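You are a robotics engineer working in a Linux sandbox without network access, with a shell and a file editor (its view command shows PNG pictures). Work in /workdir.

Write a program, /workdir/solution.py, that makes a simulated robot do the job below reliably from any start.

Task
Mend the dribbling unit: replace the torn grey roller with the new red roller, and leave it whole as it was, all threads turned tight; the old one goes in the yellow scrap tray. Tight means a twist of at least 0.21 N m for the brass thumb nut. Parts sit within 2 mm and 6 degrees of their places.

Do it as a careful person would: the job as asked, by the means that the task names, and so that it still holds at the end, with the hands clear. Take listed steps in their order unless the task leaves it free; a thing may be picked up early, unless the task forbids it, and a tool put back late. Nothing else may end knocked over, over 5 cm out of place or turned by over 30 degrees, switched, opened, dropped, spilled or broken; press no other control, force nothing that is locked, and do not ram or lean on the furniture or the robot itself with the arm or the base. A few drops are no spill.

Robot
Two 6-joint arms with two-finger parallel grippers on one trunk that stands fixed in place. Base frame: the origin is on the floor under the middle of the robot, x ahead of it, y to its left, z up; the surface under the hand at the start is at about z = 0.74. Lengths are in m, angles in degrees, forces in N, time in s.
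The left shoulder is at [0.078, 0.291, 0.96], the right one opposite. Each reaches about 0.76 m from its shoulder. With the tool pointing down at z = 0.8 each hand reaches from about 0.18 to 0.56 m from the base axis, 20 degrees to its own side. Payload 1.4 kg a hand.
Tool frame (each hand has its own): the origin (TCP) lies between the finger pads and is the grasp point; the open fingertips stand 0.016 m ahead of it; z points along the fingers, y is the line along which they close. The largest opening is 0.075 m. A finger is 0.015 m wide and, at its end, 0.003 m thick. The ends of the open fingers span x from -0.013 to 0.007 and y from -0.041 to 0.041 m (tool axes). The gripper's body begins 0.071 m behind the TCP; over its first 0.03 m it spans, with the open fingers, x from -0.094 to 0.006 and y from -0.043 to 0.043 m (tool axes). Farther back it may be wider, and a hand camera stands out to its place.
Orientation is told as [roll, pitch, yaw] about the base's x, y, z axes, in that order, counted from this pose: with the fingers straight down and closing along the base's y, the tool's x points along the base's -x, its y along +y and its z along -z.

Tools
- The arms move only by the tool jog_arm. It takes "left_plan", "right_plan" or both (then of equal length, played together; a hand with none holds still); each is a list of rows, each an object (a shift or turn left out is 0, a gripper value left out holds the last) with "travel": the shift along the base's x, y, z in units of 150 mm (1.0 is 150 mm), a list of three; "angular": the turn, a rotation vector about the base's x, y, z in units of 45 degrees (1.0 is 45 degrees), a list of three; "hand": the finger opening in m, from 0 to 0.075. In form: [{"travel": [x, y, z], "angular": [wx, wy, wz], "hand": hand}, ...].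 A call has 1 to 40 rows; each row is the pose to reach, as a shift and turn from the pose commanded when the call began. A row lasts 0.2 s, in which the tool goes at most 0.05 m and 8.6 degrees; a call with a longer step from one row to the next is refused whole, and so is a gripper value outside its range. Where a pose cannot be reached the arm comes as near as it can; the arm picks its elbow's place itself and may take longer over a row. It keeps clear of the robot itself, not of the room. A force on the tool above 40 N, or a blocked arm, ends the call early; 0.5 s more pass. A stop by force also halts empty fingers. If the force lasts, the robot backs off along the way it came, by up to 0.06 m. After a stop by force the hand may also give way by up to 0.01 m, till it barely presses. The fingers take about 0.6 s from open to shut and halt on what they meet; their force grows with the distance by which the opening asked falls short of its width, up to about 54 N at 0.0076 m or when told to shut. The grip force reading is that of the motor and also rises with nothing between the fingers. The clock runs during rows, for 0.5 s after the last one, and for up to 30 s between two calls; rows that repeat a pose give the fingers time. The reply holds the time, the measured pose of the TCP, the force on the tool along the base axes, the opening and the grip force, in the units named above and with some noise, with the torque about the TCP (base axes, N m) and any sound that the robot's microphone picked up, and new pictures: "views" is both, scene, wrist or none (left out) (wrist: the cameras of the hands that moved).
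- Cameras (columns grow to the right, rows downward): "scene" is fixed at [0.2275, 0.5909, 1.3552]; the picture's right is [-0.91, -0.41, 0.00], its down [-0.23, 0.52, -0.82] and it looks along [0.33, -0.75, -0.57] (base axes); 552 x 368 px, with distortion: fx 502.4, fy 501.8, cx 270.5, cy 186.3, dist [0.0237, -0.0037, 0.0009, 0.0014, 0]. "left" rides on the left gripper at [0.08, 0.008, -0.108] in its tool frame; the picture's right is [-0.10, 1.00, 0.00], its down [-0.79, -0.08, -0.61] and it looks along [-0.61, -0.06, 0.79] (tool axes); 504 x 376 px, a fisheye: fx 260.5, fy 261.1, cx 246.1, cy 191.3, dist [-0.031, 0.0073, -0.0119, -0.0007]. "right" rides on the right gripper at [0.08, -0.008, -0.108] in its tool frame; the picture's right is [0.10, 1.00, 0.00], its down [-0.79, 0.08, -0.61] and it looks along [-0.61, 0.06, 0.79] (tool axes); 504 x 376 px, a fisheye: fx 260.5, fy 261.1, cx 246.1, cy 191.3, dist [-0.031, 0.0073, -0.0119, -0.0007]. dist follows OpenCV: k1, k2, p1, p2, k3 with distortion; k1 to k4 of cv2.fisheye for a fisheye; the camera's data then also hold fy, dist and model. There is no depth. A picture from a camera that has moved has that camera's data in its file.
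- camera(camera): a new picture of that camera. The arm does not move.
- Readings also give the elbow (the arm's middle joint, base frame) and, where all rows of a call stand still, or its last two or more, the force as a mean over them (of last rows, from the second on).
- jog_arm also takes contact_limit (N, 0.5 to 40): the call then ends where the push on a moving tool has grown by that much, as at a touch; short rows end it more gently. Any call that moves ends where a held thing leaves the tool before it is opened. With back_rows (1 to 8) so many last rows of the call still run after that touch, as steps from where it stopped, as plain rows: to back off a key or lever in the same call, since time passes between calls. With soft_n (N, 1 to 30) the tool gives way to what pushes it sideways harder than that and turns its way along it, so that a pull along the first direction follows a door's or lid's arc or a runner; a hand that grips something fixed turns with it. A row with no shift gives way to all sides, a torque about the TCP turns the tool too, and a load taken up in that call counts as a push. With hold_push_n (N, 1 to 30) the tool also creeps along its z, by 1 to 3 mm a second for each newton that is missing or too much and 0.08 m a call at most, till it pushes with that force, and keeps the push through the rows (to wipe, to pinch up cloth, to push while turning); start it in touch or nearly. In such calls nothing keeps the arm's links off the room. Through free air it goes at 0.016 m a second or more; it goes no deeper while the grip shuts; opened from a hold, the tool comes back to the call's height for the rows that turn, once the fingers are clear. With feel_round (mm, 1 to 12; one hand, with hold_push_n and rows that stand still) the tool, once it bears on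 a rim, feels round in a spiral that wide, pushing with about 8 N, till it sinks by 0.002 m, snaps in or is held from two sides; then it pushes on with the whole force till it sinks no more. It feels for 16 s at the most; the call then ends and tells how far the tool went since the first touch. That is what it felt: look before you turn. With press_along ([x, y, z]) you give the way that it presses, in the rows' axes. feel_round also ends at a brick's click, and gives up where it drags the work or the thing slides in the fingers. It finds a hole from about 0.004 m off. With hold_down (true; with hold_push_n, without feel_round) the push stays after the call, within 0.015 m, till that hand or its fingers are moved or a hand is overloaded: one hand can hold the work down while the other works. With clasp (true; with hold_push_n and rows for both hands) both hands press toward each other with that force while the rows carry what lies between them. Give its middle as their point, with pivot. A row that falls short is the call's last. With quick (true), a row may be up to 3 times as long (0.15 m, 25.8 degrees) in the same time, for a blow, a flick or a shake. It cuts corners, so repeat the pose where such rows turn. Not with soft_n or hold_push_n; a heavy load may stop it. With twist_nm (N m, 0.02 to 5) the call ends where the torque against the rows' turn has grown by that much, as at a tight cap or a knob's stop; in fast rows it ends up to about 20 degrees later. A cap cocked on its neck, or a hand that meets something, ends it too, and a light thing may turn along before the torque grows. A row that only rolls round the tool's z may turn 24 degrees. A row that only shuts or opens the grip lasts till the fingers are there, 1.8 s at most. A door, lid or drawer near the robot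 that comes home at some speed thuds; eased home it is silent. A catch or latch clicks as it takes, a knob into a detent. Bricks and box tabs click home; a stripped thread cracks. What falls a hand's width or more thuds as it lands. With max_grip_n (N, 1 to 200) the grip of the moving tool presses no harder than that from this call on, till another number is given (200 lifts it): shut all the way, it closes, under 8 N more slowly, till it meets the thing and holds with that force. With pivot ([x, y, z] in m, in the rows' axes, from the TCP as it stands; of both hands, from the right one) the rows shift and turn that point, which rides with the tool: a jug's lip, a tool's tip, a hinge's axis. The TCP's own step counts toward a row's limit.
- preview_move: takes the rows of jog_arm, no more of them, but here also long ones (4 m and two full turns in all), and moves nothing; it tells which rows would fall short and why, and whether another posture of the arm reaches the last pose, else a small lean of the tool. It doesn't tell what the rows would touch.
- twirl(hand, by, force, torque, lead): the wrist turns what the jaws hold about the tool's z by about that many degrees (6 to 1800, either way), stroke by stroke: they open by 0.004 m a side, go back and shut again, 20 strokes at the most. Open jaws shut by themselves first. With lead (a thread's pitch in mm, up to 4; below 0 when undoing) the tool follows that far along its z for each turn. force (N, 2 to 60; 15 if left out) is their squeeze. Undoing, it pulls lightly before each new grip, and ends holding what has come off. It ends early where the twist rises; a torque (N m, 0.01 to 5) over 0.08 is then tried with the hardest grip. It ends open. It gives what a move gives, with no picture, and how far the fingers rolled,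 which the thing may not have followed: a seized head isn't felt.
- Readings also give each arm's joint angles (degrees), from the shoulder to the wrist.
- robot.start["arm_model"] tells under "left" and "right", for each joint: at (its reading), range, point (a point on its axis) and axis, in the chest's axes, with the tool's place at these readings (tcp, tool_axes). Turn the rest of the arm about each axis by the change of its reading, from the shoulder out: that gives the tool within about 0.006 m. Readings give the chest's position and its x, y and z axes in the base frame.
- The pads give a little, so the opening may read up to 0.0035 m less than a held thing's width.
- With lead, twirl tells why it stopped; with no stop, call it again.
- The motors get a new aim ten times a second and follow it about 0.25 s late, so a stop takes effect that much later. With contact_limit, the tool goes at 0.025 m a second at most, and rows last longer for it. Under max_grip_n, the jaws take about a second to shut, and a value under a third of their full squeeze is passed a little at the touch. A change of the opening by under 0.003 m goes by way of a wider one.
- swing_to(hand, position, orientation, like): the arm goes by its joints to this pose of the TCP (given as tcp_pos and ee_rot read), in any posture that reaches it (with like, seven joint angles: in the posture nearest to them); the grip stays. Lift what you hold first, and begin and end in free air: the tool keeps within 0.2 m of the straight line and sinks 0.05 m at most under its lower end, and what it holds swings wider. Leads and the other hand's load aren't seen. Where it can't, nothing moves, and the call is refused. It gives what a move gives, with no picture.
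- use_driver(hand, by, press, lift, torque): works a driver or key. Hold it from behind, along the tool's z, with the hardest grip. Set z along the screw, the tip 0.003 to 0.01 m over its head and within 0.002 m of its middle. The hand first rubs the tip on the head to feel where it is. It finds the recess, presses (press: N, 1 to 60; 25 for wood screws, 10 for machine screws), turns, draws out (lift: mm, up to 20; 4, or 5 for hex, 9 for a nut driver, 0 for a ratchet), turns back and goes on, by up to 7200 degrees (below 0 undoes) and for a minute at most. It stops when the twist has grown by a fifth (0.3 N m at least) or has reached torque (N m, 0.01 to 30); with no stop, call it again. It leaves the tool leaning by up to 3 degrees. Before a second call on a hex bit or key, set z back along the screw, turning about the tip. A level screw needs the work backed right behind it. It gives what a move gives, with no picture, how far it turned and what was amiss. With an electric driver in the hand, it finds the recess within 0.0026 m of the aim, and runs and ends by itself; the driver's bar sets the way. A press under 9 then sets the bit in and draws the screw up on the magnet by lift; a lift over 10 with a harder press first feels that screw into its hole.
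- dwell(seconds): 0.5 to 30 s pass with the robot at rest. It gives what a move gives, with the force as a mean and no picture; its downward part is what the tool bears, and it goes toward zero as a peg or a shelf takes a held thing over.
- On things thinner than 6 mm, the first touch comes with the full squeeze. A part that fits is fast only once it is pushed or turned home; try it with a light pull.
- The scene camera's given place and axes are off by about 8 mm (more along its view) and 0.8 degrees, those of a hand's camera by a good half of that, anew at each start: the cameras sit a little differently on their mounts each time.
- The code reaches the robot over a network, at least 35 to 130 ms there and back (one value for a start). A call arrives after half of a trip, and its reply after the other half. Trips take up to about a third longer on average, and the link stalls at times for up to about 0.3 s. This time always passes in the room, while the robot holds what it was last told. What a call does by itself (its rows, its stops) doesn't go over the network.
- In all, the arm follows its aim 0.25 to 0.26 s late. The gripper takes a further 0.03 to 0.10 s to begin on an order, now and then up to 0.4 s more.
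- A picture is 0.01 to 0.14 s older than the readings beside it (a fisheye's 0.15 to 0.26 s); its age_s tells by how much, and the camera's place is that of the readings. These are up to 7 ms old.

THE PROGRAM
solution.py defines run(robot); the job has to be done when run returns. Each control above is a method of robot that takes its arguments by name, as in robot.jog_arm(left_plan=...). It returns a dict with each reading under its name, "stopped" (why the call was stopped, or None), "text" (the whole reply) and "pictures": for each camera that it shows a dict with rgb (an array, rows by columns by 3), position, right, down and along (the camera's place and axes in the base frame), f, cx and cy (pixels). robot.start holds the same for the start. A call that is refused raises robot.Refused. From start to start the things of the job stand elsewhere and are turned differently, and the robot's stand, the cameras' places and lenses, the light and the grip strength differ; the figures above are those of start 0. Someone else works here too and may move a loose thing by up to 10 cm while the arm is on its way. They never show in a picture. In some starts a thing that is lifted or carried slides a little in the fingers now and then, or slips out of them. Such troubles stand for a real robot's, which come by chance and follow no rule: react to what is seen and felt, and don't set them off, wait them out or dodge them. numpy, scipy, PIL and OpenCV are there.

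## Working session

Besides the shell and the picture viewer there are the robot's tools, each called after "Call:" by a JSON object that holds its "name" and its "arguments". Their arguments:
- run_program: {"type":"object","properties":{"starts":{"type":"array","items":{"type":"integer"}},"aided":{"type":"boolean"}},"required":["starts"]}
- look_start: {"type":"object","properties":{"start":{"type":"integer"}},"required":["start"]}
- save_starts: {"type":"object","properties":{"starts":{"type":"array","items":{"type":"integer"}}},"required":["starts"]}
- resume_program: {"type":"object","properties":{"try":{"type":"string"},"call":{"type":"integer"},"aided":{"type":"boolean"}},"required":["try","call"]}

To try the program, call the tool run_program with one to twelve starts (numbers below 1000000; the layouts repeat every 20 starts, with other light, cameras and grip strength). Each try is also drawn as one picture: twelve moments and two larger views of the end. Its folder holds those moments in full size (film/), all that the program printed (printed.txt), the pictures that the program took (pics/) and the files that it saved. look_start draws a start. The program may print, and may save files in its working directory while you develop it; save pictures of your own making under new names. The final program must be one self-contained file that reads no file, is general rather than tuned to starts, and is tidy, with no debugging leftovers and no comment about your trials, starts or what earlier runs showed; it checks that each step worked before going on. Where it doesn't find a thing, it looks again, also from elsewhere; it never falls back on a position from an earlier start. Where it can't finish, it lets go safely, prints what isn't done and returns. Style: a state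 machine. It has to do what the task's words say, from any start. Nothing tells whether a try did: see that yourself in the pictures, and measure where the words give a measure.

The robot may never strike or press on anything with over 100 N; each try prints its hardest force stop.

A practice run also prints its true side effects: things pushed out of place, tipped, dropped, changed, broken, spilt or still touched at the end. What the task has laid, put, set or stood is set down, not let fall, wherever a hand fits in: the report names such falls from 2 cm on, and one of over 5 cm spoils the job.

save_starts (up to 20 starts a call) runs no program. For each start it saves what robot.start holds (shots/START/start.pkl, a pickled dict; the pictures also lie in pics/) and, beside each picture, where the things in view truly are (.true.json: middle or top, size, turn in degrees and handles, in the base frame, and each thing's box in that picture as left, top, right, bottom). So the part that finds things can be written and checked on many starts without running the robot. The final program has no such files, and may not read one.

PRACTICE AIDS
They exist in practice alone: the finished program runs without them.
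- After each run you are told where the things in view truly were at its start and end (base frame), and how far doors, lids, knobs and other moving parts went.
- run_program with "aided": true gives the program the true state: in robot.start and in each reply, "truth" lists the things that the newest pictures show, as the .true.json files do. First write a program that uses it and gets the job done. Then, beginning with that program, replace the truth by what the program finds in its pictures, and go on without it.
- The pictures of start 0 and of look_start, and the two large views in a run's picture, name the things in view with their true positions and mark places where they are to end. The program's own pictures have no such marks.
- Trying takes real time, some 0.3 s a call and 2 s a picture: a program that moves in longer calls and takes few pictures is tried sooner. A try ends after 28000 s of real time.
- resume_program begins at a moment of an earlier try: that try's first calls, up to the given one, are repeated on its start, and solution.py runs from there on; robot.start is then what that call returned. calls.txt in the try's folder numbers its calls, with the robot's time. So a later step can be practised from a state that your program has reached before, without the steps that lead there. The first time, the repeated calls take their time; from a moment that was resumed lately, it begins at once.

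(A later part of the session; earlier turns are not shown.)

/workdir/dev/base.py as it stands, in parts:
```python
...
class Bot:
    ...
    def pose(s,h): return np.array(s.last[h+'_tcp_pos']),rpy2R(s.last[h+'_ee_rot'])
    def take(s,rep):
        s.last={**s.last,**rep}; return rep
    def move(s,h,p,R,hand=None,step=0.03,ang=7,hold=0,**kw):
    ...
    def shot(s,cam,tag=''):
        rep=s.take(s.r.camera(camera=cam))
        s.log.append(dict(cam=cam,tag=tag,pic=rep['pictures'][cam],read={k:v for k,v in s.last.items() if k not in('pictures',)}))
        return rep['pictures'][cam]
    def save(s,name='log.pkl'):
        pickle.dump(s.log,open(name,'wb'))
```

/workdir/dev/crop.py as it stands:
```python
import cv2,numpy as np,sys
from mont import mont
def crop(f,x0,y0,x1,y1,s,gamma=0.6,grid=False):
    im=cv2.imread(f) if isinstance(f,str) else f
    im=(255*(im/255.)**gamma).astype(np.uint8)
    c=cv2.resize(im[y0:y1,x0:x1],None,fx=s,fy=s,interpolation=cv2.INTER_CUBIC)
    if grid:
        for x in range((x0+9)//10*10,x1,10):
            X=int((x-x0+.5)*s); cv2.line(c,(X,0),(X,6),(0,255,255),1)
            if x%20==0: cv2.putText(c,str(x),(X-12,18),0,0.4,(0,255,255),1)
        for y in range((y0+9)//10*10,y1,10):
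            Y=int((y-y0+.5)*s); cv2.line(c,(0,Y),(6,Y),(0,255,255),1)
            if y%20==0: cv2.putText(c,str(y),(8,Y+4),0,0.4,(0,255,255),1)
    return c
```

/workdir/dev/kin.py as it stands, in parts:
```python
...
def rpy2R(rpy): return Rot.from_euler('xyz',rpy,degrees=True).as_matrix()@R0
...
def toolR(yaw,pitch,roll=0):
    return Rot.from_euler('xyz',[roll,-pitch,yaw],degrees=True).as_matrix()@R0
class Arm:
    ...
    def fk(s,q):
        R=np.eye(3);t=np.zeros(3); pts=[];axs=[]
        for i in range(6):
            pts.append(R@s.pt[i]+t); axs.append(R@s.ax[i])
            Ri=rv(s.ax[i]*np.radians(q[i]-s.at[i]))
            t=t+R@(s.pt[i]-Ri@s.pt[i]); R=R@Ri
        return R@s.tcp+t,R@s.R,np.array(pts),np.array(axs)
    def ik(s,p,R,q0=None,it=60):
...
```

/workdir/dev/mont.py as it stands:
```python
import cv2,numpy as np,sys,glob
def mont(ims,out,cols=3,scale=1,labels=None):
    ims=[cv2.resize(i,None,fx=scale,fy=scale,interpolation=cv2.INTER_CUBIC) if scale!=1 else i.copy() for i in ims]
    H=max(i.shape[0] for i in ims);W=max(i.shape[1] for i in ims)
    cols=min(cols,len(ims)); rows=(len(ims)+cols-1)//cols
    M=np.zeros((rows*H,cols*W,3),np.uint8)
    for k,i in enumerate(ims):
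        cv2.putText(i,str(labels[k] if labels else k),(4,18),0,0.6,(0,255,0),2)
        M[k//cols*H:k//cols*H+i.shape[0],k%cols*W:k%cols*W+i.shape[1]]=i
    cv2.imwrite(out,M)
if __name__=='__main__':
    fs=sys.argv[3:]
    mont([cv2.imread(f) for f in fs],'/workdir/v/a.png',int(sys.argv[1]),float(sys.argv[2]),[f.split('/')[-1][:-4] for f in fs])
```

```bash
cd /workdir/dev; cat > an2.py <<'EOF'
from kin import *; import pickle,sys
np.set_printoptions(precision=2,suppress=True,linewidth=200,formatter={'float':lambda x:'%5.1f'%x})
for run in ('004_start2','004_start7'):
    m,rec=pickle.load(open(f'../runs/{run}/rec.pkl','rb'))
    arm=Arm(m['left'],np.array([0,0,0.96]))
    for k,(q,r) in enumerate(rec):
        qm=np.array(r['left_joint angles'])[[0,1,3,4,5,6]]
        p,R,pts,axs=arm.fk(q)
        if (k<18 or 41<k<62): print(k,(np.array(r['left_tcp_pos'])-p)*1000,np.degrees(Rot.from_matrix(rpy2R(r['left_ee_rot'])@R.T).as_rotvec()),qm-q,np.array(r['left_ft_force']),np.array(r['left_torque'])*100,r['stopped'] or '')
EOF
python3 an2.py
```

```text
0 [ -2.7   0.4   0.8] [  0.1   0.7  -0.7] [ -0.1  -0.2  -0.1   0.7  -0.6  -0.4] [ -3.4   3.6  -0.1] [ -1.0  10.0  -2.0] 
1 [ -2.7   0.3   0.9] [  0.1   0.7  -0.7] [ -0.1  -0.2  -0.1   0.7  -0.6  -0.4] [ -3.5   2.8   0.0] [  2.0   7.0  -2.0] 
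2 [ -0.2  -0.2   2.5] [ -0.2   0.2  -0.3] [ -0.1  -0.2  -0.3   0.3  -0.5  -0.3] [ -0.1   0.2   1.6] [  2.0   6.0  -4.0] 
3 [  0.5  -0.7   2.8] [ -0.4  -0.0  -0.5] [ -0.2  -0.3  -0.2   0.0  -0.5  -0.5] [ -2.0   2.3   1.6] [  1.0   0.0  -2.0] 
4 [ -0.1  -1.8   2.8] [ -0.4  -0.1  -0.8] [  0.0  -0.4   0.1  -0.3  -0.6  -0.5] [ -0.1   0.0   0.8] [  0.0   0.0  -5.0] 
5 [  0.6  -1.6   1.8] [ -0.5   0.0  -0.3] [ -0.1  -0.1  -0.3  -0.1  -0.6  -0.2] [ -4.7   4.2  -0.6] [ -5.0   0.0  -3.0] 
6 [  0.2  -1.9   1.2] [ -0.5   0.0  -0.5] [ -0.1  -0.2   0.1  -0.4  -0.6  -0.3] [ -4.2   3.8  -0.3] [ -6.0   0.0  -5.0] 
7 [ -0.2  -1.6   1.6] [ -0.5   0.1  -0.7] [ -0.1  -0.3   0.1  -0.3  -0.7  -0.5] [ -4.1   4.0  -1.2] [ -4.0  -1.0  -5.0] 
8 [  0.6  -2.4   2.1] [ -0.7  -0.2  -0.5] [  0.0  -0.3   0.1  -0.6  -0.6  -0.2] [ -1.8   2.0   1.4] [ -4.0  -1.0  -4.0] 
9 [  0.9  -2.1   2.8] [ -0.8  -0.2  -0.6] [ -0.1  -0.5   0.1  -0.6  -0.7  -0.4] [ -0.8   1.2   0.9] [ -6.0   1.0  -7.0] 
10 [  1.2  -2.6   2.5] [ -0.9  -0.1  -0.7] [ -0.1  -0.3  -0.1  -0.5  -0.9  -0.5] [ -1.7   0.5   0.9] [ -4.0   0.0  -4.0] 
11 [  1.2  -2.2   2.5] [ -0.7  -0.2  -0.3] [ -0.1  -0.3  -0.1  -0.4  -0.5  -0.2] [  0.8  -0.1   1.4] [ -5.0  -1.0  -3.0] 
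12 [  1.1  -2.1   2.4] [ -0.7  -0.2  -0.3] [ -0.1  -0.3  -0.1  -0.4  -0.5  -0.2] [  0.5  -0.8   0.3] [ -8.0   0.0  -1.0] 
13 [  0.6  -0.2   0.5] [ -0.2   0.0  -0.0] [ -0.1  -0.1  -0.1  -0.1  -0.2   0.1] [ -3.2   2.4  -0.9] [  0.0  -3.0   3.0] 
14 [ -0.1  -0.1  -0.1] [  0.1   0.1   0.3] [  0.0   0.1  -0.3   0.2   0.1   0.4] [ -0.3   1.5   0.1] [  1.0   1.0   0.0] 
15 [ -0.4  -0.2  -0.8] [  0.4   0.2   0.3] [  0.2   0.3  -0.5   0.5   0.4   0.5] [ -2.5   1.7  -1.4] [  0.0  -1.0  -1.0] 
16 [ -0.7   1.4  -2.4] [  0.5   0.2   0.5] [  0.0   0.4  -0.2   0.4   0.4   0.5] [  4.2  -4.0  -0.2] [  4.0   0.0   4.0] 
17 [ -1.7   2.1  -3.8] [  0.7   0.4   0.6] [  0.0   0.4   0.0   0.5   0.5   0.6] [  2.6  -2.0  -1.3] [  4.0   0.0   4.0] 
42 [  1.6  -1.1   2.3] [ -0.6  -0.4  -0.4] [ -0.2  -0.3   0.1  -0.6  -0.5  -0.4] [ -0.6  -0.1   1.0] [ -4.0   0.0  -3.0] 
43 [  1.8  -0.4   2.4] [ -0.6  -0.4  -0.7] [ -0.3  -0.5   0.4  -0.9  -0.6  -0.7] [  0.7  -0.3   0.8] [ -7.0   1.0  -5.0] 
44 [  1.6  -0.4   2.1] [ -0.5  -0.4  -0.6] [ -0.3  -0.5   0.4  -0.9  -0.6  -0.7] [  0.5   0.2   1.0] [ -4.0  -1.0  -7.0] 
45 [  1.6  -0.1   1.7] [ -0.5  -0.3  -0.6] [ -0.3  -0.5   0.4  -0.9  -0.6  -0.6] [  0.0  -0.7   0.8] [ -4.0  -2.0  -6.0] 
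46 [  1.5  -0.1   1.5] [ -0.5  -0.3  -0.6] [ -0.3  -0.4   0.4  -0.9  -0.6  -0.6] [ -0.6   0.1   0.9] [ -3.0  -1.0  -4.0] 
47 [  2.9   0.7   2.5] [  0.1  -0.6  -0.3] [ -0.1  -0.2  -0.1  -0.3   0.1  -0.6] [  0.3  -0.2   2.2] [  1.0   1.0  -3.0] 
48 [ -1.0   3.3   1.6] [  0.2  -0.1   0.1] [ -0.1  -0.7   0.8  -0.1   0.3  -0.1] [ -2.3   2.8   0.6] [  7.0   1.0   3.0] 
49 [  0.2   0.4  -2.7] [  0.1   0.1   0.3] [ -0.1   0.3   0.2  -0.4   0.1   0.2] [  0.7  -0.3  -1.4] [  0.0  -5.0   2.0] 
50 [  2.3  -0.4   4.3] [ -0.1  -0.8  -0.5] [  0.0  -0.4   0.1  -0.5   0.2  -0.6] [ -0.8   0.8   2.3] [ -2.0  -5.0  -2.0] 
51 [ -2.8   2.7  -3.8] [  0.7   0.7  -0.1] [ -0.1   0.2   0.3   0.4   0.0  -0.3] [ -0.3   0.6  -1.1] [  1.0   5.0  -4.0] 
52 [  0.0  -0.8  -2.7] [ -0.3   0.1  -0.4] [ -0.0   0.1   0.5  -0.8  -0.4  -0.3] [ -2.2   1.0  -1.1] [ -5.0  -7.0  -1.0] 
53 [  1.7   1.6  -1.0] [  0.4  -0.6  -0.2] [ -0.1  -0.1   0.6  -0.9   0.5  -0.5] [  4.2  -4.0  -0.5] [  3.0  -7.0  -5.0] 
54 [ -3.3  -0.5   1.2] [  0.1   0.9  -0.6] [  0.1  -0.1  -0.3   1.0  -0.6  -0.3] [ -3.3   3.5  -0.4] [  5.0   4.0  -9.0] 
55 [ -1.7   1.0   2.6] [ -0.0  -0.2   0.6] [  0.1  -0.5   0.4   0.3   0.4   0.7] [ -1.4   0.3   2.1] [  2.0   0.0   2.0] 
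56 [  0.3   1.1  -2.6] [  0.2  -0.1   0.7] [ -0.0   0.1   0.4  -0.4   0.5   0.6] [  0.2  -1.2  -2.4] [ -2.0  -5.0   6.0] 
57 [ -2.9   0.0  -2.8] [ -0.0   0.7  -0.3] [  0.0  -0.0   0.5  -0.0  -0.4  -0.0] [  3.9  -3.3   0.0] [ -3.0   8.0  -4.0] 
58 [ -2.1   1.7   1.7] [  0.4   0.3  -0.3] [ -0.0  -0.4  -0.0   0.8   0.0  -0.3] [ -3.3   2.7  -0.4] [  1.0   3.0  -3.0] 
59 [  2.5   0.2  -0.3] [  0.5  -0.3  -0.3] [ -0.1   0.4  -0.6   0.0   0.4  -0.5] [  4.0  -3.3   0.0] [  2.0  -6.0   4.0] 
60 [  1.9  -1.0   2.3] [ -0.5  -0.5   0.4] [ -0.0  -0.2  -0.0  -0.3  -0.0   0.4] [ -1.8   1.2   0.0] [ -3.0   0.0   3.0] 
61 [  2.7  -0.1  -1.1] [  0.3  -0.3  -0.3] [ -0.0   0.5  -0.4  -0.3   0.3  -0.4] [  5.0  -2.8  -1.0] [  1.0  -5.0  -2.0] 
0 [ -2.4   0.4   0.4] [ -0.1   0.6  -0.5] [ -0.1  -0.3   0.1   0.5  -0.6  -0.5] [ -4.5   3.7  -0.4] [ -2.0   4.0  -2.0] 
1 [ -2.3   0.4   0.4] [ -0.1   0.6  -0.5] [ -0.1  -0.3   0.1   0.5  -0.6  -0.5] [ -3.9   3.5  -0.5] [  2.0   5.0  -4.0] 
2 [ -0.5  -0.6   1.6] [ -0.1  -0.0  -0.3] [  0.0  -0.3   0.0   0.1  -0.2  -0.2] [ -1.2   1.7   1.2] [  2.0   4.0  -1.0] 
3 [ -0.1  -1.0   2.1] [ -0.4  -0.1  -0.5] [  0.0  -0.4   0.1  -0.2  -0.4  -0.4] [ -2.4   2.8   1.6] [ -7.0  -2.0   0.0] 
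4 [  1.0  -1.4   2.7] [ -0.3  -0.4  -0.6] [  0.0  -0.4   0.2  -0.5  -0.3  -0.6] [ -0.7  -0.5   1.0] [ -3.0   0.0  -4.0] 
5 [  0.9  -1.0   1.4] [ -0.6  -0.1  -0.3] [ -0.2  -0.2   0.0  -0.3  -0.5  -0.3] [ -4.0   2.7  -1.0] [ -5.0   0.0  -4.0] 
6 [  1.2  -1.2   1.8] [ -0.6  -0.3  -0.5] [ -0.2  -0.4   0.2  -0.5  -0.5  -0.5] [  1.0  -0.2   1.5] [ -3.0  -2.0  -3.0] 
7 [  1.0  -1.2   2.0] [ -0.6  -0.4  -0.6] [ -0.1  -0.6   0.5  -0.8  -0.5  -0.6] [  0.7   0.2   1.6] [ -3.0   3.0  -4.0] 
8 [  0.8  -1.2   1.4] [ -0.6  -0.0  -0.3] [ -0.1  -0.2  -0.1  -0.2  -0.6  -0.2] [ -4.4   3.0  -0.7] [ -5.0   1.0  -6.0] 
9 [  2.2  -2.3   2.9] [ -0.8  -0.4  -0.4] [ -0.1  -0.3  -0.2  -0.4  -0.5  -0.4] [ -0.6   0.6   0.8] [ -7.0   0.0  -3.0] 
10 [  1.9  -1.5   2.6] [ -0.4  -0.5  -0.5] [ -0.1  -0.4   0.1  -0.5  -0.3  -0.6] [  0.2   1.5   1.1] [ -5.0  -2.0   1.0] 
11 [  1.8  -1.5   2.5] [ -0.7  -0.3  -0.6] [ -0.2  -0.4   0.1  -0.6  -0.6  -0.7] [ -0.4  -0.4   0.6] [ -4.0  -2.0  -2.0] 
12 [  1.7  -1.5   2.3] [ -0.7  -0.2  -0.6] [ -0.2  -0.4   0.1  -0.6  -0.6  -0.7] [  0.8   0.3   1.5] [ -6.0   2.0  -2.0] 
13 [  0.5  -0.8   0.7] [ -0.2   0.0  -0.4] [ -0.1  -0.1  -0.1  -0.1  -0.3  -0.4] [ -2.1   1.3   0.3] [ -2.0  -1.0  -3.0] 
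14 [  0.1   0.6  -0.7] [  0.2   0.3  -0.1] [ -0.1   0.2  -0.3   0.4   0.0  -0.2] [  2.4  -2.5   0.1] [  1.0   4.0   2.0] 
15 [ -1.5   1.8  -2.4] [  0.4   0.3   0.1] [  0.0   0.1   0.3   0.2   0.3   0.1] [  4.8  -3.6  -1.1] [  5.0  -1.0  -2.0] 
16 [ -1.5   1.7  -3.1] [  0.5   0.5   0.3] [  0.0   0.3  -0.1   0.5   0.2   0.2] [ -2.7   0.8  -2.5] [  2.0  -1.0   6.0] 
17 [ -2.4   2.8  -3.8] [  0.9   0.5   0.4] [  0.0   0.3   0.1   0.7   0.5   0.3] [ -0.4  -2.2  -1.2] [ -1.0   2.0   6.0] 
42 [  1.3  -2.4   2.8] [ -0.6  -0.5  -0.6] [  0.0  -0.4   0.1  -0.6  -0.4  -0.5] [  0.0   0.5   0.7] [ -1.0  -3.0  -4.0] 
43 [ -0.1  -1.2   1.1] [ -0.5   0.0  -0.3] [ -0.1  -0.3   0.1  -0.2  -0.5  -0.2] [ -2.7   3.4  -0.3] [  0.0  -1.0  -5.0] 
44 [  0.0  -1.2   1.2] [ -0.5   0.0  -0.3] [ -0.1  -0.3   0.1  -0.2  -0.5  -0.2] [ -2.1   2.2  -0.7] [ -5.0   3.0  -3.0] 
45 [  0.1  -1.2   1.2] [ -0.5   0.0  -0.3] [ -0.1  -0.2   0.1  -0.2  -0.5  -0.2] [ -2.2   2.1  -0.1] [ -1.0   0.0  -4.0] 
46 [  0.1  -1.2   1.2] [ -0.5   0.0  -0.3] [ -0.1  -0.2   0.1  -0.2  -0.5  -0.2] [ -1.6   1.1   0.1] [ -3.0   2.0  -5.0] 
47 [  2.4  -0.5   1.6] [ -0.0  -0.6  -0.0] [ -0.0  -0.1  -0.1  -0.4   0.2  -0.2] [  2.1  -1.6   1.3] [  0.0  -3.0  -2.0] 
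48 [ -1.7  14.2   1.0] [  1.0   1.1   1.5] [ -1.1  -0.9   0.8   1.7   0.2   0.3] [ -3.0   5.4   0.4] [  4.0   4.0   1.0] 
49 [ -1.0  11.4  -2.4] [  0.5   1.1   1.6] [ -1.0  -0.3   0.7   1.0   0.1   0.5] [  1.6  -0.6  -1.5] [ -5.0  -2.0  -1.0] 
50 [ -0.6  10.1   1.9] [  0.7   0.5   0.8] [ -0.9  -0.8   0.7   0.8   0.3  -0.2] [ -2.0   1.5   0.3] [ -3.0  -5.0  -4.0] 
51 [ -4.0  13.0  -3.9] [  1.1   1.7   1.0] [ -0.9  -0.4   1.0   1.5  -0.1   0.1] [  2.8  -1.9  -0.8] [  2.0   7.0  -3.0] 
52 [ -2.1  10.1  -1.4] [  0.5   1.0   0.7] [ -0.8  -0.6   1.0   0.7  -0.1  -0.1] [  1.1   0.4  -1.4] [ -4.0   0.0  -8.0] 
53 [  0.9  11.6   0.8] [  0.8   0.3   0.9] [ -1.0  -0.7   0.8   0.5   0.4  -0.3] [  2.2  -1.6   0.5] [ -1.0  -3.0   0.0] 
54 [ -5.1  12.3  -0.9] [  0.8   1.8   0.7] [ -1.0  -0.8   1.2   1.5  -0.5  -0.1] [ -5.2   5.1  -1.5] [  3.0   6.0  -1.0] 
55 [ -1.7  17.9   2.5] [  1.2   0.6   2.9] [ -1.2  -1.5   1.6   1.6   1.2   1.4] [  0.1   0.7   1.4] [  2.0   2.0   5.0] 
56 [ -0.0  13.6  -0.3] [  1.0   0.5   2.5] [ -1.1  -0.5   0.7   1.0   1.0   1.1] [ -0.4   0.4  -1.7] [ -2.0  -8.0   5.0] 
57 [ -3.4  13.4  -1.6] [  0.7   1.6   1.6] [ -1.2  -0.6   0.9   1.6  -0.1   0.5] [  4.7  -3.8  -0.2] [  0.0   4.0  -4.0] 
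58 [ -3.5  15.4   2.3] [  1.1   0.9   1.5] [ -1.0  -1.6   1.7   1.4   0.5   0.3] [ -3.9   3.1   0.4] [ -1.0   4.0  -4.0] 
59 [  0.2  14.0  -0.4] [  1.0   0.4   1.6] [ -1.1  -1.0   1.4   0.4   0.7   0.2] [  4.1  -2.9  -1.2] [  2.0  -4.0  -4.0] 
60 [ -0.6  11.8   2.9] [  0.3   0.4   2.2] [ -1.0  -1.1   1.0   1.0   0.5   1.2] [ -4.4   3.6   0.0] [ -4.0  -1.0   4.0] 
61 [  1.0  13.9  -0.2] [  1.2   0.3   1.6] [ -1.1  -0.7   1.2   0.4   1.0   0.1] [  4.7  -3.6  -0.7] [  4.0  -4.0  -3.0] 
```

```bash
cd /workdir && cat > dev/p3.py <<'EOF'
def run(robot):
    b=Bot(robot); h='left'
    arm=Arm(robot.start['arm_model'][h],np.array(robot.start['chest position']))
    rng=np.random.default_rng(0)
    np.set_printoptions(precision=2,suppress=True,linewidth=200,formatter={'float':lambda x:'%5.1f'%x})
    b.move('right',[0.25,-0.35,0.98],toolR(0,10))
    b.move('left',[0.30,0.2,0.98],toolR(0,0),hold=2)
    for o in (0.075,0.05,0.03,0.015,0.0):
        b.move('left',*b.cmd['left'],hand=o,hold=5); b.shot('left')
    b.move('left',[0.35,0.05,0.92],toolR(0,0),hand=0.0,hold=2)
    b.move('right',[0.31,-0.10,0.90],toolR(90,40),hold=2); b.shot('right')
    b.move('left',*b.cmd['left'],hand=0.03,hold=5); b.shot('right')
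    b.move('left',[0.35,0.05,0.92],toolR(-60,0),hold=2); b.shot('right')
    b.move('left',[0.35,0.05,0.92],toolR(50,0),hold=2); b.shot('right')
    b.move('right',[0.25,-0.35,0.98],toolR(0,10))
    b.move('left',[0.6,0.05,0.93],toolR(-15,50),hand=0.075,hold=2); b.shot('left')
    b.move('left',[0.6,-0.05,0.95],toolR(-15,50),hand=0.075,hold=2); b.shot('left')
    b.save()
    b.move('left',[0.48,0.03,0.88],toolR(0,30))
    def rows(qs):
        p0,Rc=b.cmd[h]; out=[]
        for q in qs:
            p,R,_,_=arm.fk(q); out.append({'travel':list((p-p0)/0.15),'angular':list(np.degrees(Rot.from_matrix(R@Rc.T).as_rotvec())/45)})
        rep=b.take(robot.jog_arm(left_plan=out)); b.cmd[h]=(p,R)
        pm,Rm=b.pose(h)
        return np.r_[(pm-p)*1000,np.degrees(Rot.from_matrix(Rm@R.T).as_rotvec())]
    q0,e=arm.ik(np.array([0.48,0.03,0.88]),toolR(0,30))
    for name,amp,seq in [('none',np.zeros(6),[0,0,0]),('a',np.array([.3,.7,-.9,1.2,-1,1]),[1,-.85,.7,-.6,.5,-.4,.3,-.2,.1,0,0]),('b',np.array([.3,.7,-.9,1.2,-1,1]),[1,1,-.8,-.8,.6,.6,-.45,-.45,.3,.3,-.15,-.15,0,0]),('c',np.array([.3,.7,.7,1.2,1,1]),[1,-.85,.7,-.6,.5,-.4,.3,-.2,.1,0,0])]:
        E=[]
        for k in range(8):
            q=q0+rng.normal(size=6)*0.8
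            E.append(rows([q]+[q+amp*s for s in seq]))
        E=np.array(E); print(name,E.mean(0),E.std(0))
EOF
cat dev/kin.py dev/base.py dev/p3.py > solution.py
```

```text
(no output)
```

Call:
{"name": "run_program", "arguments": {"starts": [2], "aided": true}}

```text
start 2: the program ran to its end; ended at 128 s after 59 calls; force stops 0; side effects: none; picture: runs/005_start2/film.png
truly, at the start (base frame, m): new red roller middle [0.512, 0.177, 0.753], turned 9.0 degrees; blue clamp bridge middle [0.491, 0.05, 0.797], turned -90.0 degrees; brass thumb nut middle [0.507, 0.102, 0.803], turned -90.0 degrees; brass thumb nut middle [0.507, -0.002, 0.803], turned -90.0 degrees; torn grey roller middle [0.476, 0.05, 0.778], turned -90.0 degrees; yellow scrap tray top [0.5, -0.21, 0.744], turned -90.0 degrees; sponge middle [0.24, 0.27, 0.756]; yellow scrap tray middle [0.5, -0.21, 0.757], turned -90.0 degrees; orange ball middle [0.49, 0.4, 0.765], turned -90.0 degrees
truly, at the end (base frame, m): new red roller middle [0.512, 0.177, 0.753], turned 9.0 degrees; blue clamp bridge middle [0.491, 0.05, 0.797], turned -90.0 degrees; brass thumb nut middle [0.507, 0.102, 0.803], turned -90.0 degrees; brass thumb nut middle [0.507, -0.002, 0.803], turned -90.0 degrees; torn grey roller middle [0.476, 0.05, 0.778], turned -90.0 degrees; yellow scrap tray top [0.5, -0.21, 0.744], turned -90.0 degrees; yellow scrap tray middle [0.5, -0.21, 0.757], turned -90.0 degrees; leaflet middle [0.755, -0.008, 0.873], turned -95.0 degrees; sponge middle [0.24, 0.27, 0.756]; orange ball middle [0.49, 0.4, 0.765], turned -90.0 degrees
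 [2.4, -0.3, 1.6] T [0.01, 0.08, 0.0] open 0.0748 0.1 None
left to [  0.3   0.2   1.0] err mm [  0.0  -0.5  -1.6] deg [ -0.0   0.3   0.5] F [4.0, -0.8, 1.2] T [-0.03, 0.07, 0.05] open 0.0749 0.0 None
left to [  0.3   0.2   1.0] err mm [  0.0  -0.4  -1.6] deg [ -0.0   0.3   0.5] F [3.6, -0.6, 1.0] T [-0.01, 0.06, 0.04] open 0.0749 0.0 None
left to [  0.3   0.2   1.0] err mm [  1.3  -0.1  -0.5] deg [ -0.1   0.1   0.4] F [-2.2, 0.0, -1.0] T [-0.01, 0.02, 0.01] open 0.0499 0.1 None
left to [  0.3   0.2   1.0] err mm [  1.3   0.2  -0.6] deg [ -0.1   0.1   0.3] F [-0.2, -0.4, -1.4] T [0.02, -0.02, 0.02] open 0.0298 0.2 None
left to [  0.3   0.2   1.0] err mm [  1.2  -0.1  -0.5] deg [ -0.1   0.1   0.2] F [-0.2, 0.1, 0.5] T [0.0, -0.03, 0.02] open 0.0148 0.0 None
left to [  0.3   0.2   1.0] err mm [  1.3   0.2  -0.5] deg [ -0.1   0.1   0.3] F [-0.4, -0.5, 0.2] T [-0.04, 0.0, 0.03] open 0.0 42.0 None
left to [  0.3   0.1   0.9] err mm [  0.0  -1.1   1.4] deg [ -0.4   0.0  -0.4] F [-3.0, 3.6, -1.4] T [-0.03, 0.02, -0.02] open 0.0 41.7 None
right to [  0.3  -0.1   0.9] err mm [ -1.4  -2.9  -0.5] deg [ -0.8   0.5  -0.6] F [-3.2, -1.3, -0.5] T [-0.07, 0.04, -0.01] open 0.0748 0.0 None
left to [  0.3   0.1   0.9] err mm [  0.4  -1.3   1.5] deg [ -0.2   0.0  -0.3] F [-3.8, 2.9, -0.5] T [-0.05, 0.02, -0.02] open 0.0299 0.1 None
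left to [  0.3   0.1   0.9] err mm [ -1.3   1.0  -1.5] deg [  0.1   0.4   0.6] F [4.4, -3.3, 0.7] T [0.01, 0.03, 0.04] open 0.0299 0.2 None
left to [  0.3   0.1   0.9] err mm [ -0.9   1.1  -1.5] deg [  0.3   0.7  -0.7] F [3.3, -3.8, 0.6] T [0.01, 0.06, -0.02] open 0.0299 0.0 None
right to [  0.2  -0.3   1.0] err mm [  3.1   2.1  -0.7] deg [  0.2  -1.1   1.1] F [-2.2, 0.2, -1.3] T [0.05, -0.03, 0.03] open 0.0748 0.1 None
left to [  0.6   0.1   0.9] err mm [ -3.6   0.8   0.0] deg [  0.2   0.6   0.7] F [-5.6, 2.0, 0.1] T [0.01, 0.02, 0.04] open 0.0747 0.0 None
left to [  0.6  -0.1   0.9] err mm [  0.3  -3.9   2.4] deg [ -0.4  -0.3  -0.6] F [-7.3, 6.9, -0.7] T [-0.03, -0.02, -0.06] open 0.0747 0.1 None
left to [  0.5   0.0   0.9] err mm [  1.6  -2.1  -2.8] deg [  0.3  -0.0  -0.8] F [4.2, -3.5, 0.1] T [-0.04, -0.04, -0.04] open 0.0747 0.0 None
none [  0.3  -0.7  -0.3   0.2   0.0  -0.2] [  1.7   1.4   2.0   0.3   0.5   0.2]
a [ -0.5   0.0  -1.5   0.1   0.3   0.1] [  0.9   0.8   1.0   0.2   0.2   0.1]
b [  0.1   0.0  -0.4   0.0   0.0   0.1] [  1.3   0.8   1.3   0.1   0.2   0.1]
c [ -0.0   0.5  -0.6   0.1   0.1   0.1] [  1.0   0.4   1.1   0.1   0.3   0.2]
```

```bash
cd /workdir/dev; ls ../runs/005_start2/pics/*.png; python3 -c "
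from crop import *
import glob
fs=sorted(glob.glob('../runs/005_start2/pics/*.png'))[3:]
mont([crop(f,150,130,350,310,3,0.5,True) for f in (fs[0],fs[2],fs[4])]+[crop(f,130,110,330,310,3,0.5,True) for f in fs[5:8]],'../v/a.png',3)
mont([crop(f,0,0,504,376,1.6,0.8)[::-1,::-1] for f in fs[9:]],'../v/b.png',2)
"
```

```text
../runs/005_start2/pics/000_left.png
../runs/005_start2/pics/000_right.png
../runs/005_start2/pics/000_scene.png
../runs/005_start2/pics/005_left.png
../runs/005_start2/pics/007_left.png
../runs/005_start2/pics/009_left.png
../runs/005_start2/pics/012_left.png
../runs/005_start2/pics/014_left.png
../runs/005_start2/pics/018_right.png
../runs/005_start2/pics/020_right.png
../runs/005_start2/pics/023_right.png
../runs/005_start2/pics/025_right.png
../runs/005_start2/pics/029_left.png
../runs/005_start2/pics/032_left.png
```

View /workdir/v/a.png

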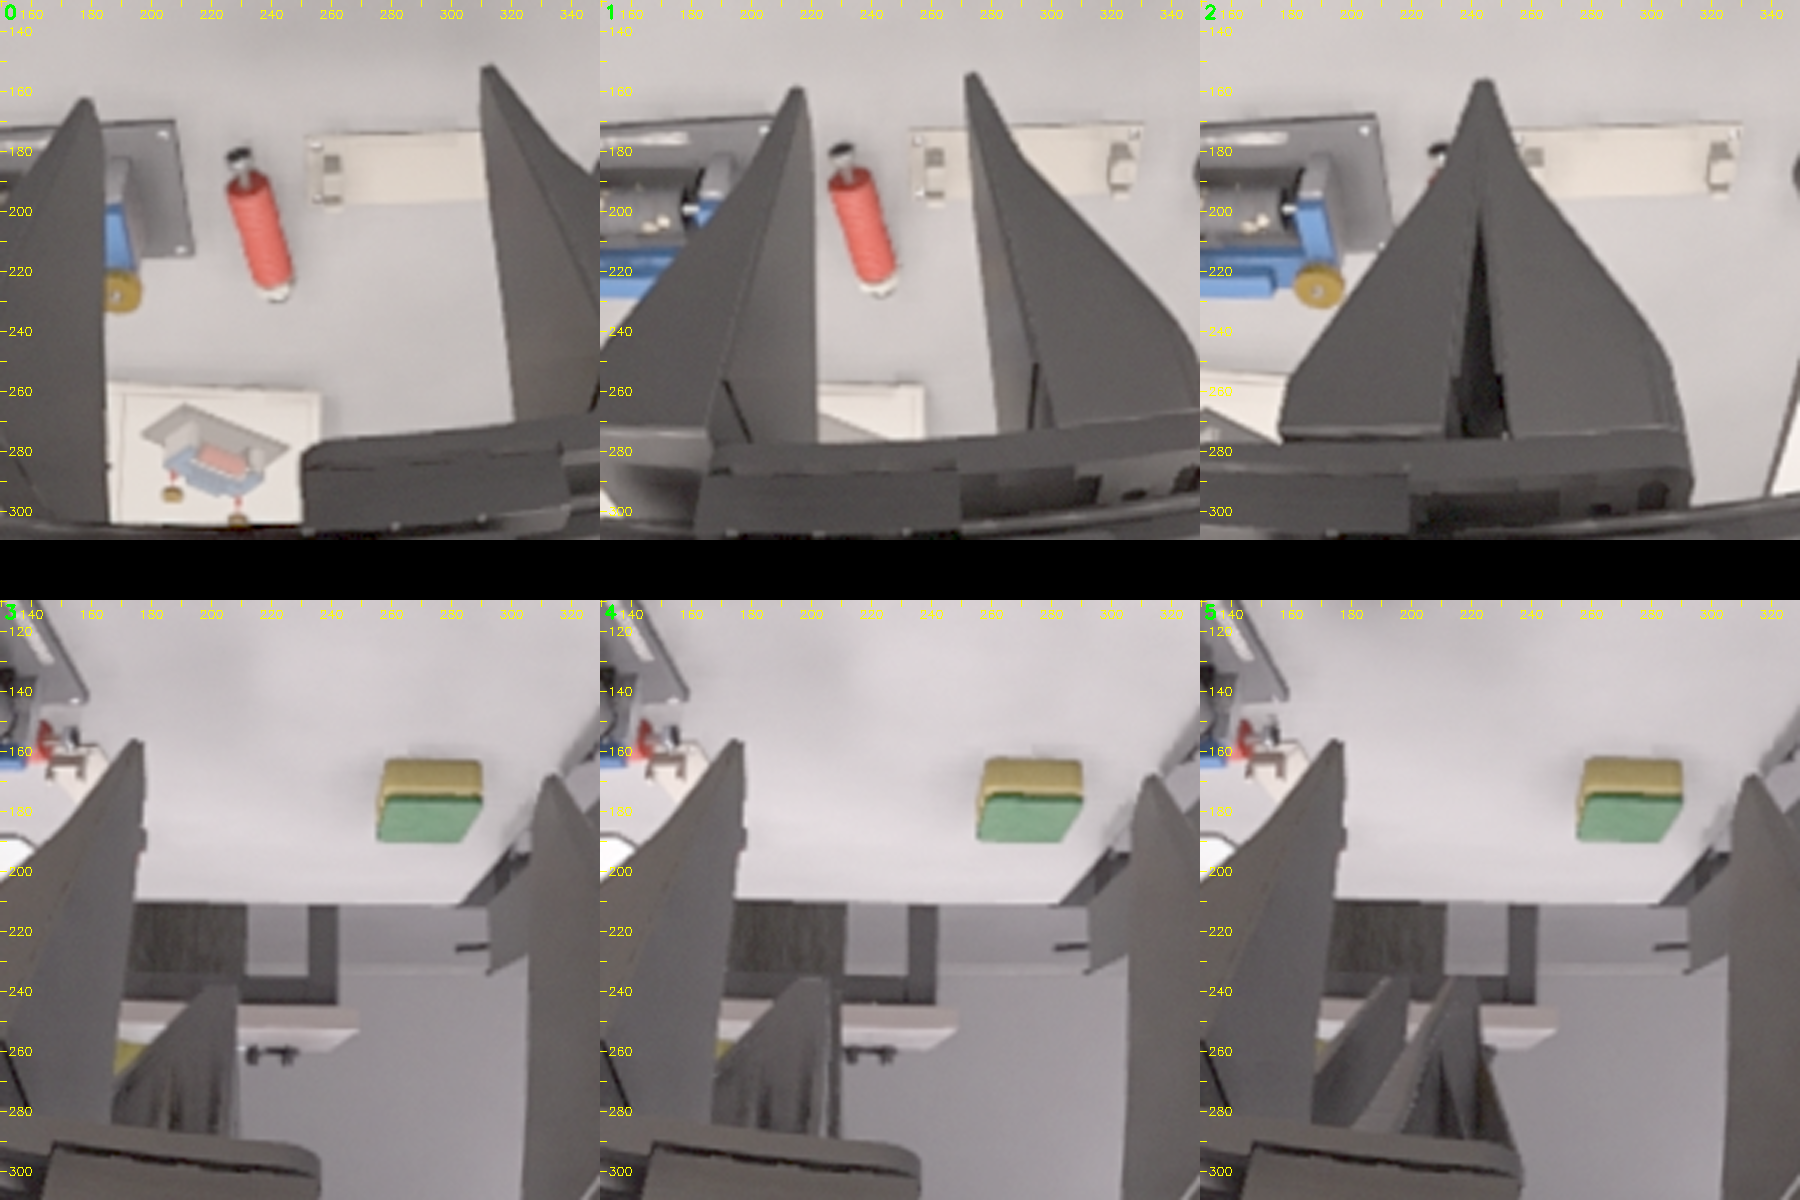

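View /workdir/v/b.png

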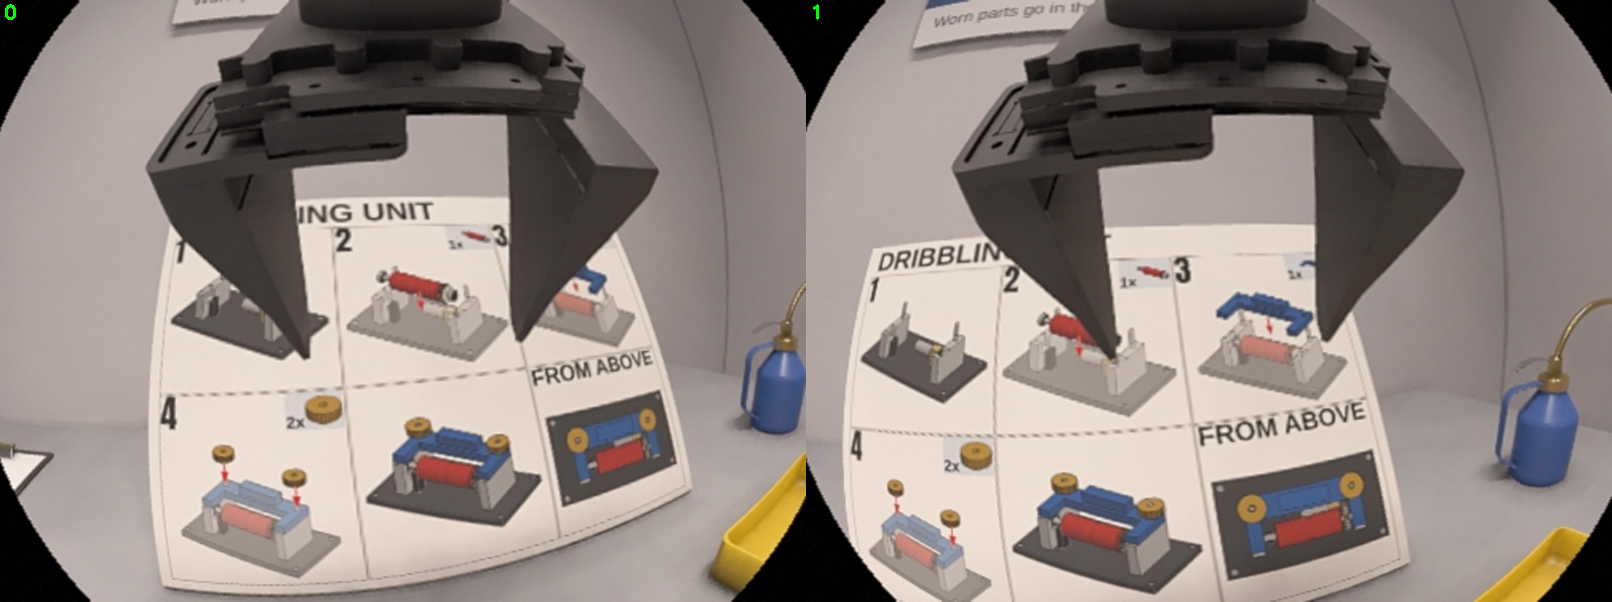

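```bash
mkdir -p /workdir/src && cd /workdir/src && cat > a_geo.py <<'EOF'
"""Mend the dribbling unit: swap the torn grey roller for the new red one.

The wrist cameras fit edge models of the unit and its parts to every picture, which gives the
hand's true place whatever the joint readings say. A state machine takes the unit apart, swaps
the roller, puts the unit together again and checks each step by sight or by touch.
"""
import cv2
import numpy as np
from scipy import ndimage
from scipy.spatial import ConvexHull
from scipy.spatial.transform import Rotation

MM = 0.001
TABLE_Z = 0.74
X, Y, Z = np.eye(3)
FINGERS_DOWN = np.diag([-1.0, 1.0, -1.0])


# ---------------------------------------------------------------------------------- geometry

def vec(*millimetres):
    return np.array(millimetres, float) * MM


def norm(v):
    return float(np.linalg.norm(v))


def unit_vector(v):
    return v / (np.linalg.norm(v, axis=-1, keepdims=True) + 1e-12)


def wrap(degrees):
    return (degrees + 180) % 360 - 180


def turn(rotvec):
    return Rotation.from_rotvec(rotvec).as_matrix()


def rotvec_of(matrix):
    return Rotation.from_matrix(matrix).as_rotvec()


def pose(position=(0, 0, 0), rotation=np.eye(3)):
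    result = np.eye(4)
    result[:3, :3], result[:3, 3] = rotation, position
    return result


def inverse(frame):
    return pose(-frame[:3, :3].T @ frame[:3, 3], frame[:3, :3].T)


def apply(frame, points):
    return points @ frame[:3, :3].T + frame[:3, 3]


def upright(position, yaw=0.0):
    return pose(position, turn(Z * np.radians(yaw)))


def yaw_of(frame):
    return float(np.degrees(np.arctan2(-frame[0, 1], frame[1, 1])))


def shifted(frame, shift):
    return pose(frame[:3, 3] + shift, frame[:3, :3])


def nudged(frame, twist, about=None):
    """The frame turned by twist[3:] about a point (its origin by default), then shifted."""
    about = frame[:3, 3] if about is None else about
    rotation = turn(twist[3:])
    return pose(about + twist[:3] + rotation @ (frame[:3, 3] - about), rotation @ frame[:3, :3])


def difference(goal, frame):
    """The twist by which nudged() takes the frame to the goal."""
    return np.r_[goal[:3, 3] - frame[:3, 3], rotvec_of(goal[:3, :3] @ frame[:3, :3].T)]


def tool_axes(yaw, lean):
    """Fingers down, leaning forward by lean about the line on which they close."""
    return turn(Z * np.radians(yaw)) @ turn(-Y * np.radians(lean)) @ FINGERS_DOWN

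EOF
cat > b_model.py <<'EOF'

# ------------------------------------------------------------------------------ shape models

NOTHING, STEEL, DARK, BLUE, BRASS, RED, WHITE, YELLOW, FINGER = range(9)
EDGE_STEP = 1.5 * MM


class Solid:
    """A convex body bounded by planes and, if it is a cylinder, by its round wall."""

    def __init__(self, planes, colour, axis=None, centre=None, radius=None, span=None):
        self.planes, self.colour = np.array(planes, float), colour
        self.axis, self.centre, self.radius, self.span = axis, centre, radius, span
        self.corners = None

    def radial(self, vectors):
        return vectors - (vectors @ self.axis)[..., None] * self.axis

    def contains(self, points):
        inside = (points @ self.planes[:, :3].T + self.planes[:, 3] <= 0).all(axis=1)
        if self.axis is not None:
            inside &= np.linalg.norm(self.radial(points - self.centre), axis=1) <= self.radius
        return inside

    def hit(self, eye, rays):
        """How far each ray goes before it enters the body; infinite if it misses."""
        slope = rays @ self.planes[:, :3].T
        reach = -(self.planes[:, :3] @ eye + self.planes[:, 3]) / np.where(slope == 0, 1e-12, slope)
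        enter = np.where(slope < 0, reach, -np.inf).max(axis=1)
        leave = np.where(slope >= 0, reach, np.inf).min(axis=1)
        if self.axis is not None:
            start, across = self.radial(eye - self.centre), self.radial(rays)
            a, b = (across ** 2).sum(axis=1) + 1e-12, across @ start
            square = b * b - a * (start @ start - self.radius ** 2)
            root = np.sqrt(np.maximum(square, 0))
            enter = np.where(square > 0, np.maximum(enter, (-b - root) / a), np.inf)
            leave = np.minimum(leave, (-b + root) / a)
        return np.where((enter < leave) & (enter > 0), enter, np.inf)

    def edges(self):
        """Points on the edges, with the outward normals of the two faces that meet there."""
        if self.axis is not None:
            first = np.roll(self.axis, 1)
            angles = np.linspace(0, 2 * np.pi, max(12, int(6.3 * self.radius / EDGE_STEP)), False)
            out = np.outer(np.cos(angles), first) + np.outer(np.sin(angles), np.cross(self.axis, first))
            for end, sign in zip(self.span, (-1, 1)):
                yield (self.centre + end * self.axis + self.radius * out, out,
                       np.tile(sign * self.axis, (len(out), 1)))
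        elif self.corners is not None:
            for along in range(3):
                u, v = (along + 1) % 3, (along + 2) % 3
                for i, j in np.ndindex(2, 2):
                    ends = self.corners.copy()
                    ends[:, u], ends[:, v] = self.corners[i, u], self.corners[j, v]
                    points = points_along(*ends)
                    ones = np.ones((len(points), 1))
                    yield points, ones * np.eye(3)[u] * (2 * i - 1), ones * np.eye(3)[v] * (2 * j - 1)

    def outline(self, eye):
        """The two lines along which a cylinder's wall turns out of sight."""
        toward = self.radial(eye - self.centre)
        cosine = min(self.radius / norm(toward), 1.0)
        toward = unit_vector(toward)
        for sign in (-1, 1):
            out = cosine * toward + sign * np.sqrt(1 - cosine ** 2) * np.cross(self.axis, toward)
            yield points_along(*(self.centre + self.radius * out + end * self.axis for end in self.span))


def points_along(start, end):
    count = max(1, int(norm(end - start) / EDGE_STEP - 0.37))
    return start + np.outer((np.arange(count) + 1) / (count + 1), end - start)


def box(colour, xs, ys, zs):
    corners = np.sort(np.array([xs, ys, zs], float), axis=1).T * MM
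    solid = Solid(np.r_[np.c_[-np.eye(3), corners[0]], np.c_[np.eye(3), -corners[1]]], colour)
    solid.corners = corners
    return solid


def cylinder(colour, axis, centre, radius, span):
    span = np.sort(span) * MM
    planes = [np.r_[-axis, span[0]], np.r_[axis, -span[1]]]
    return Solid(planes, colour, axis, vec(*centre), radius * MM, span)


def hull(colour, corners):
    return Solid(ConvexHull(np.array(corners, float) * MM).equations, colour)


class Shape:
    """A rigid thing made of solids; the blinds only hide what lies behind them."""

    def __init__(self, solids, blinds=()):
        self.solids, self.bodies = list(solids), list(solids) + list(blinds)
        points, tangents = [np.zeros((0, 3))], [np.zeros((0, 3))]
        for solid in self.solids:
            for spots, first, second in solid.edges():
                corner, left, right = (self.colour_at(spots + 0.3 * MM * way)
                                       for way in (first + second, first - second, second - first))
                flush = (corner == NOTHING) & ((left == solid.colour) | (right == solid.colour))
                buried = (left != NOTHING) & (right != NOTHING)
                crease = (corner == solid.colour) & ~buried
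                keep = ~(flush | buried | crease)
                points.append(spots[keep])
                tangents.append(np.cross(first, second)[keep])
        self.points, self.tangents = np.vstack(points), np.vstack(tangents)

    def colour_at(self, points):
        colours = np.full(len(points), NOTHING)
        for solid in self.solids:
            colours[solid.contains(points)] = solid.colour
        return colours

    def edge_points(self, eye):
        points, tangents = [self.points], [self.tangents]
        for solid in self.solids:
            if solid.axis is not None:
                for line in solid.outline(eye):
                    points.append(line)
                    tangents.append(np.tile(solid.axis, (len(line), 1)))
        return np.vstack(points), np.vstack(tangents)


def cast(scene, rays):
    """Distance and colour of what each ray from the camera meets first."""
    depth, colours = np.full(len(rays), np.inf), np.full(len(rays), NOTHING)
    for shape, frame in scene:
        eye, local = inverse(frame)[:3, 3], rays @ frame[:3, :3]
        for solid in shape.bodies:
            reach = solid.hit(eye, local)
            nearer = reach < depth
            depth[nearer], colours[nearer] = reach[nearer], solid.colour
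    return depth, colours

EOF
cd ../dev; python3 -c "
import cv2,numpy as np,pickle
# colour statistics over starts
for i in range(0,20):
  for c in ('left','right'):
    im=cv2.imread(f'../shots/{i}/pics/000_{c}.png')[:,:,::-1].astype(float)
    t=np.median(im[60:130,150:330].reshape(-1,3),axis=0)
    f=np.median(im[235:255,130:160].reshape(-1,3),axis=0)
    p=im[60:130,150:330,1]; n=np.median(np.abs(p-cv2.blur(p,(5,5))))*1.5
    print(i,c,t,f,round(n,2),end=' | ')
  print()
"
```

```text
0 left [168. 175. 194.] [53. 54. 59.] 0.84 | 0 right [147. 144. 155.] [62. 59. 63.] 0.78 | 
1 left [139. 139. 149.] [38. 38. 40.] 0.78 | 1 right [150. 149. 158.] [35. 34. 36.] 0.84 | 
2 left [162. 151. 148.] [37. 33. 32.] 0.84 | 2 right [156. 145. 149.] [51. 46. 47.] 0.84 | 
3 left [110. 112. 124.] [35. 35. 37.] 0.78 | 3 right [119. 118. 129.] [45. 43. 47.] 0.78 | 
4 left [140. 134. 137.] [33. 30. 31.] 0.84 | 4 right [125. 125. 133.] [37. 36. 39.] 0.78 | 
5 left [157. 153. 154.] [39. 37. 37.] 0.84 | 5 right [126. 121. 119.] [36. 33. 33.] 0.84 | 
6 left [140. 140. 150.] [36. 36. 39.] 0.9 | 6 right [114. 112. 117.] [39.5 38.  40. ] 0.84 | 
7 left [135. 142. 155.] [41. 43. 48.] 0.84 | 7 right [152. 144. 144.] [58.  53.5 53. ] 0.84 | 
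8 left [146. 139. 139.] [44. 41. 41.] 0.9 | 8 right [154. 138. 133.] [55. 47. 45.] 0.78 | 
9 left [152. 147. 157.] [46. 44. 47.] 0.84 | 9 right [117. 119. 132.] [43. 43. 47.] 0.78 | 
10 left [165. 164. 175.] [39. 38. 40.] 0.84 | 10 right [110. 111. 120.] [35. 35. 37.] 0.78 | 
11 left [126. 124. 136.] [33. 32. 35.] 0.84 | 11 right [128. 127. 141.] [40. 39. 43.] 0.84 | 
12 left [151. 144. 154.] [34. 32. 35.] 0.9 | 12 right [139. 136. 146.] [47. 44. 47.] 0.84 | 
13 left [167. 166. 182.] [66. 64. 69.] 0.84 | 13 right [159. 146. 148.] [68. 60. 59.] 0.84 | 
14 left [146. 147. 158.] [42. 42. 46.] 0.78 | 14 right [155. 150. 158.] [54. 51. 53.] 0.84 | 
15 left [119. 122. 133.] [32. 33. 36.] 0.78 | 15 right [118. 117. 125.] [37. 36. 38.] 0.78 | 
16 left [132. 132. 138.] [39. 39. 40.] 1.02 | 16 right [121. 117. 122.] [48. 45. 47.] 0.78 | 
17 left [203. 186. 185.] [65. 58. 59.] 0.84 | 17 right [145. 132. 132.] [57. 51. 50.] 0.96 | 
18 left [160. 155. 155.] [41. 38. 38.] 0.84 | 18 right [175. 173. 175.] [59. 56. 57.] 0.96 | 
19 left [156. 153. 158.] [42. 39. 40.] 0.78 | 19 right [165. 159. 164.] [57. 54. 54.] 0.78 | 
```

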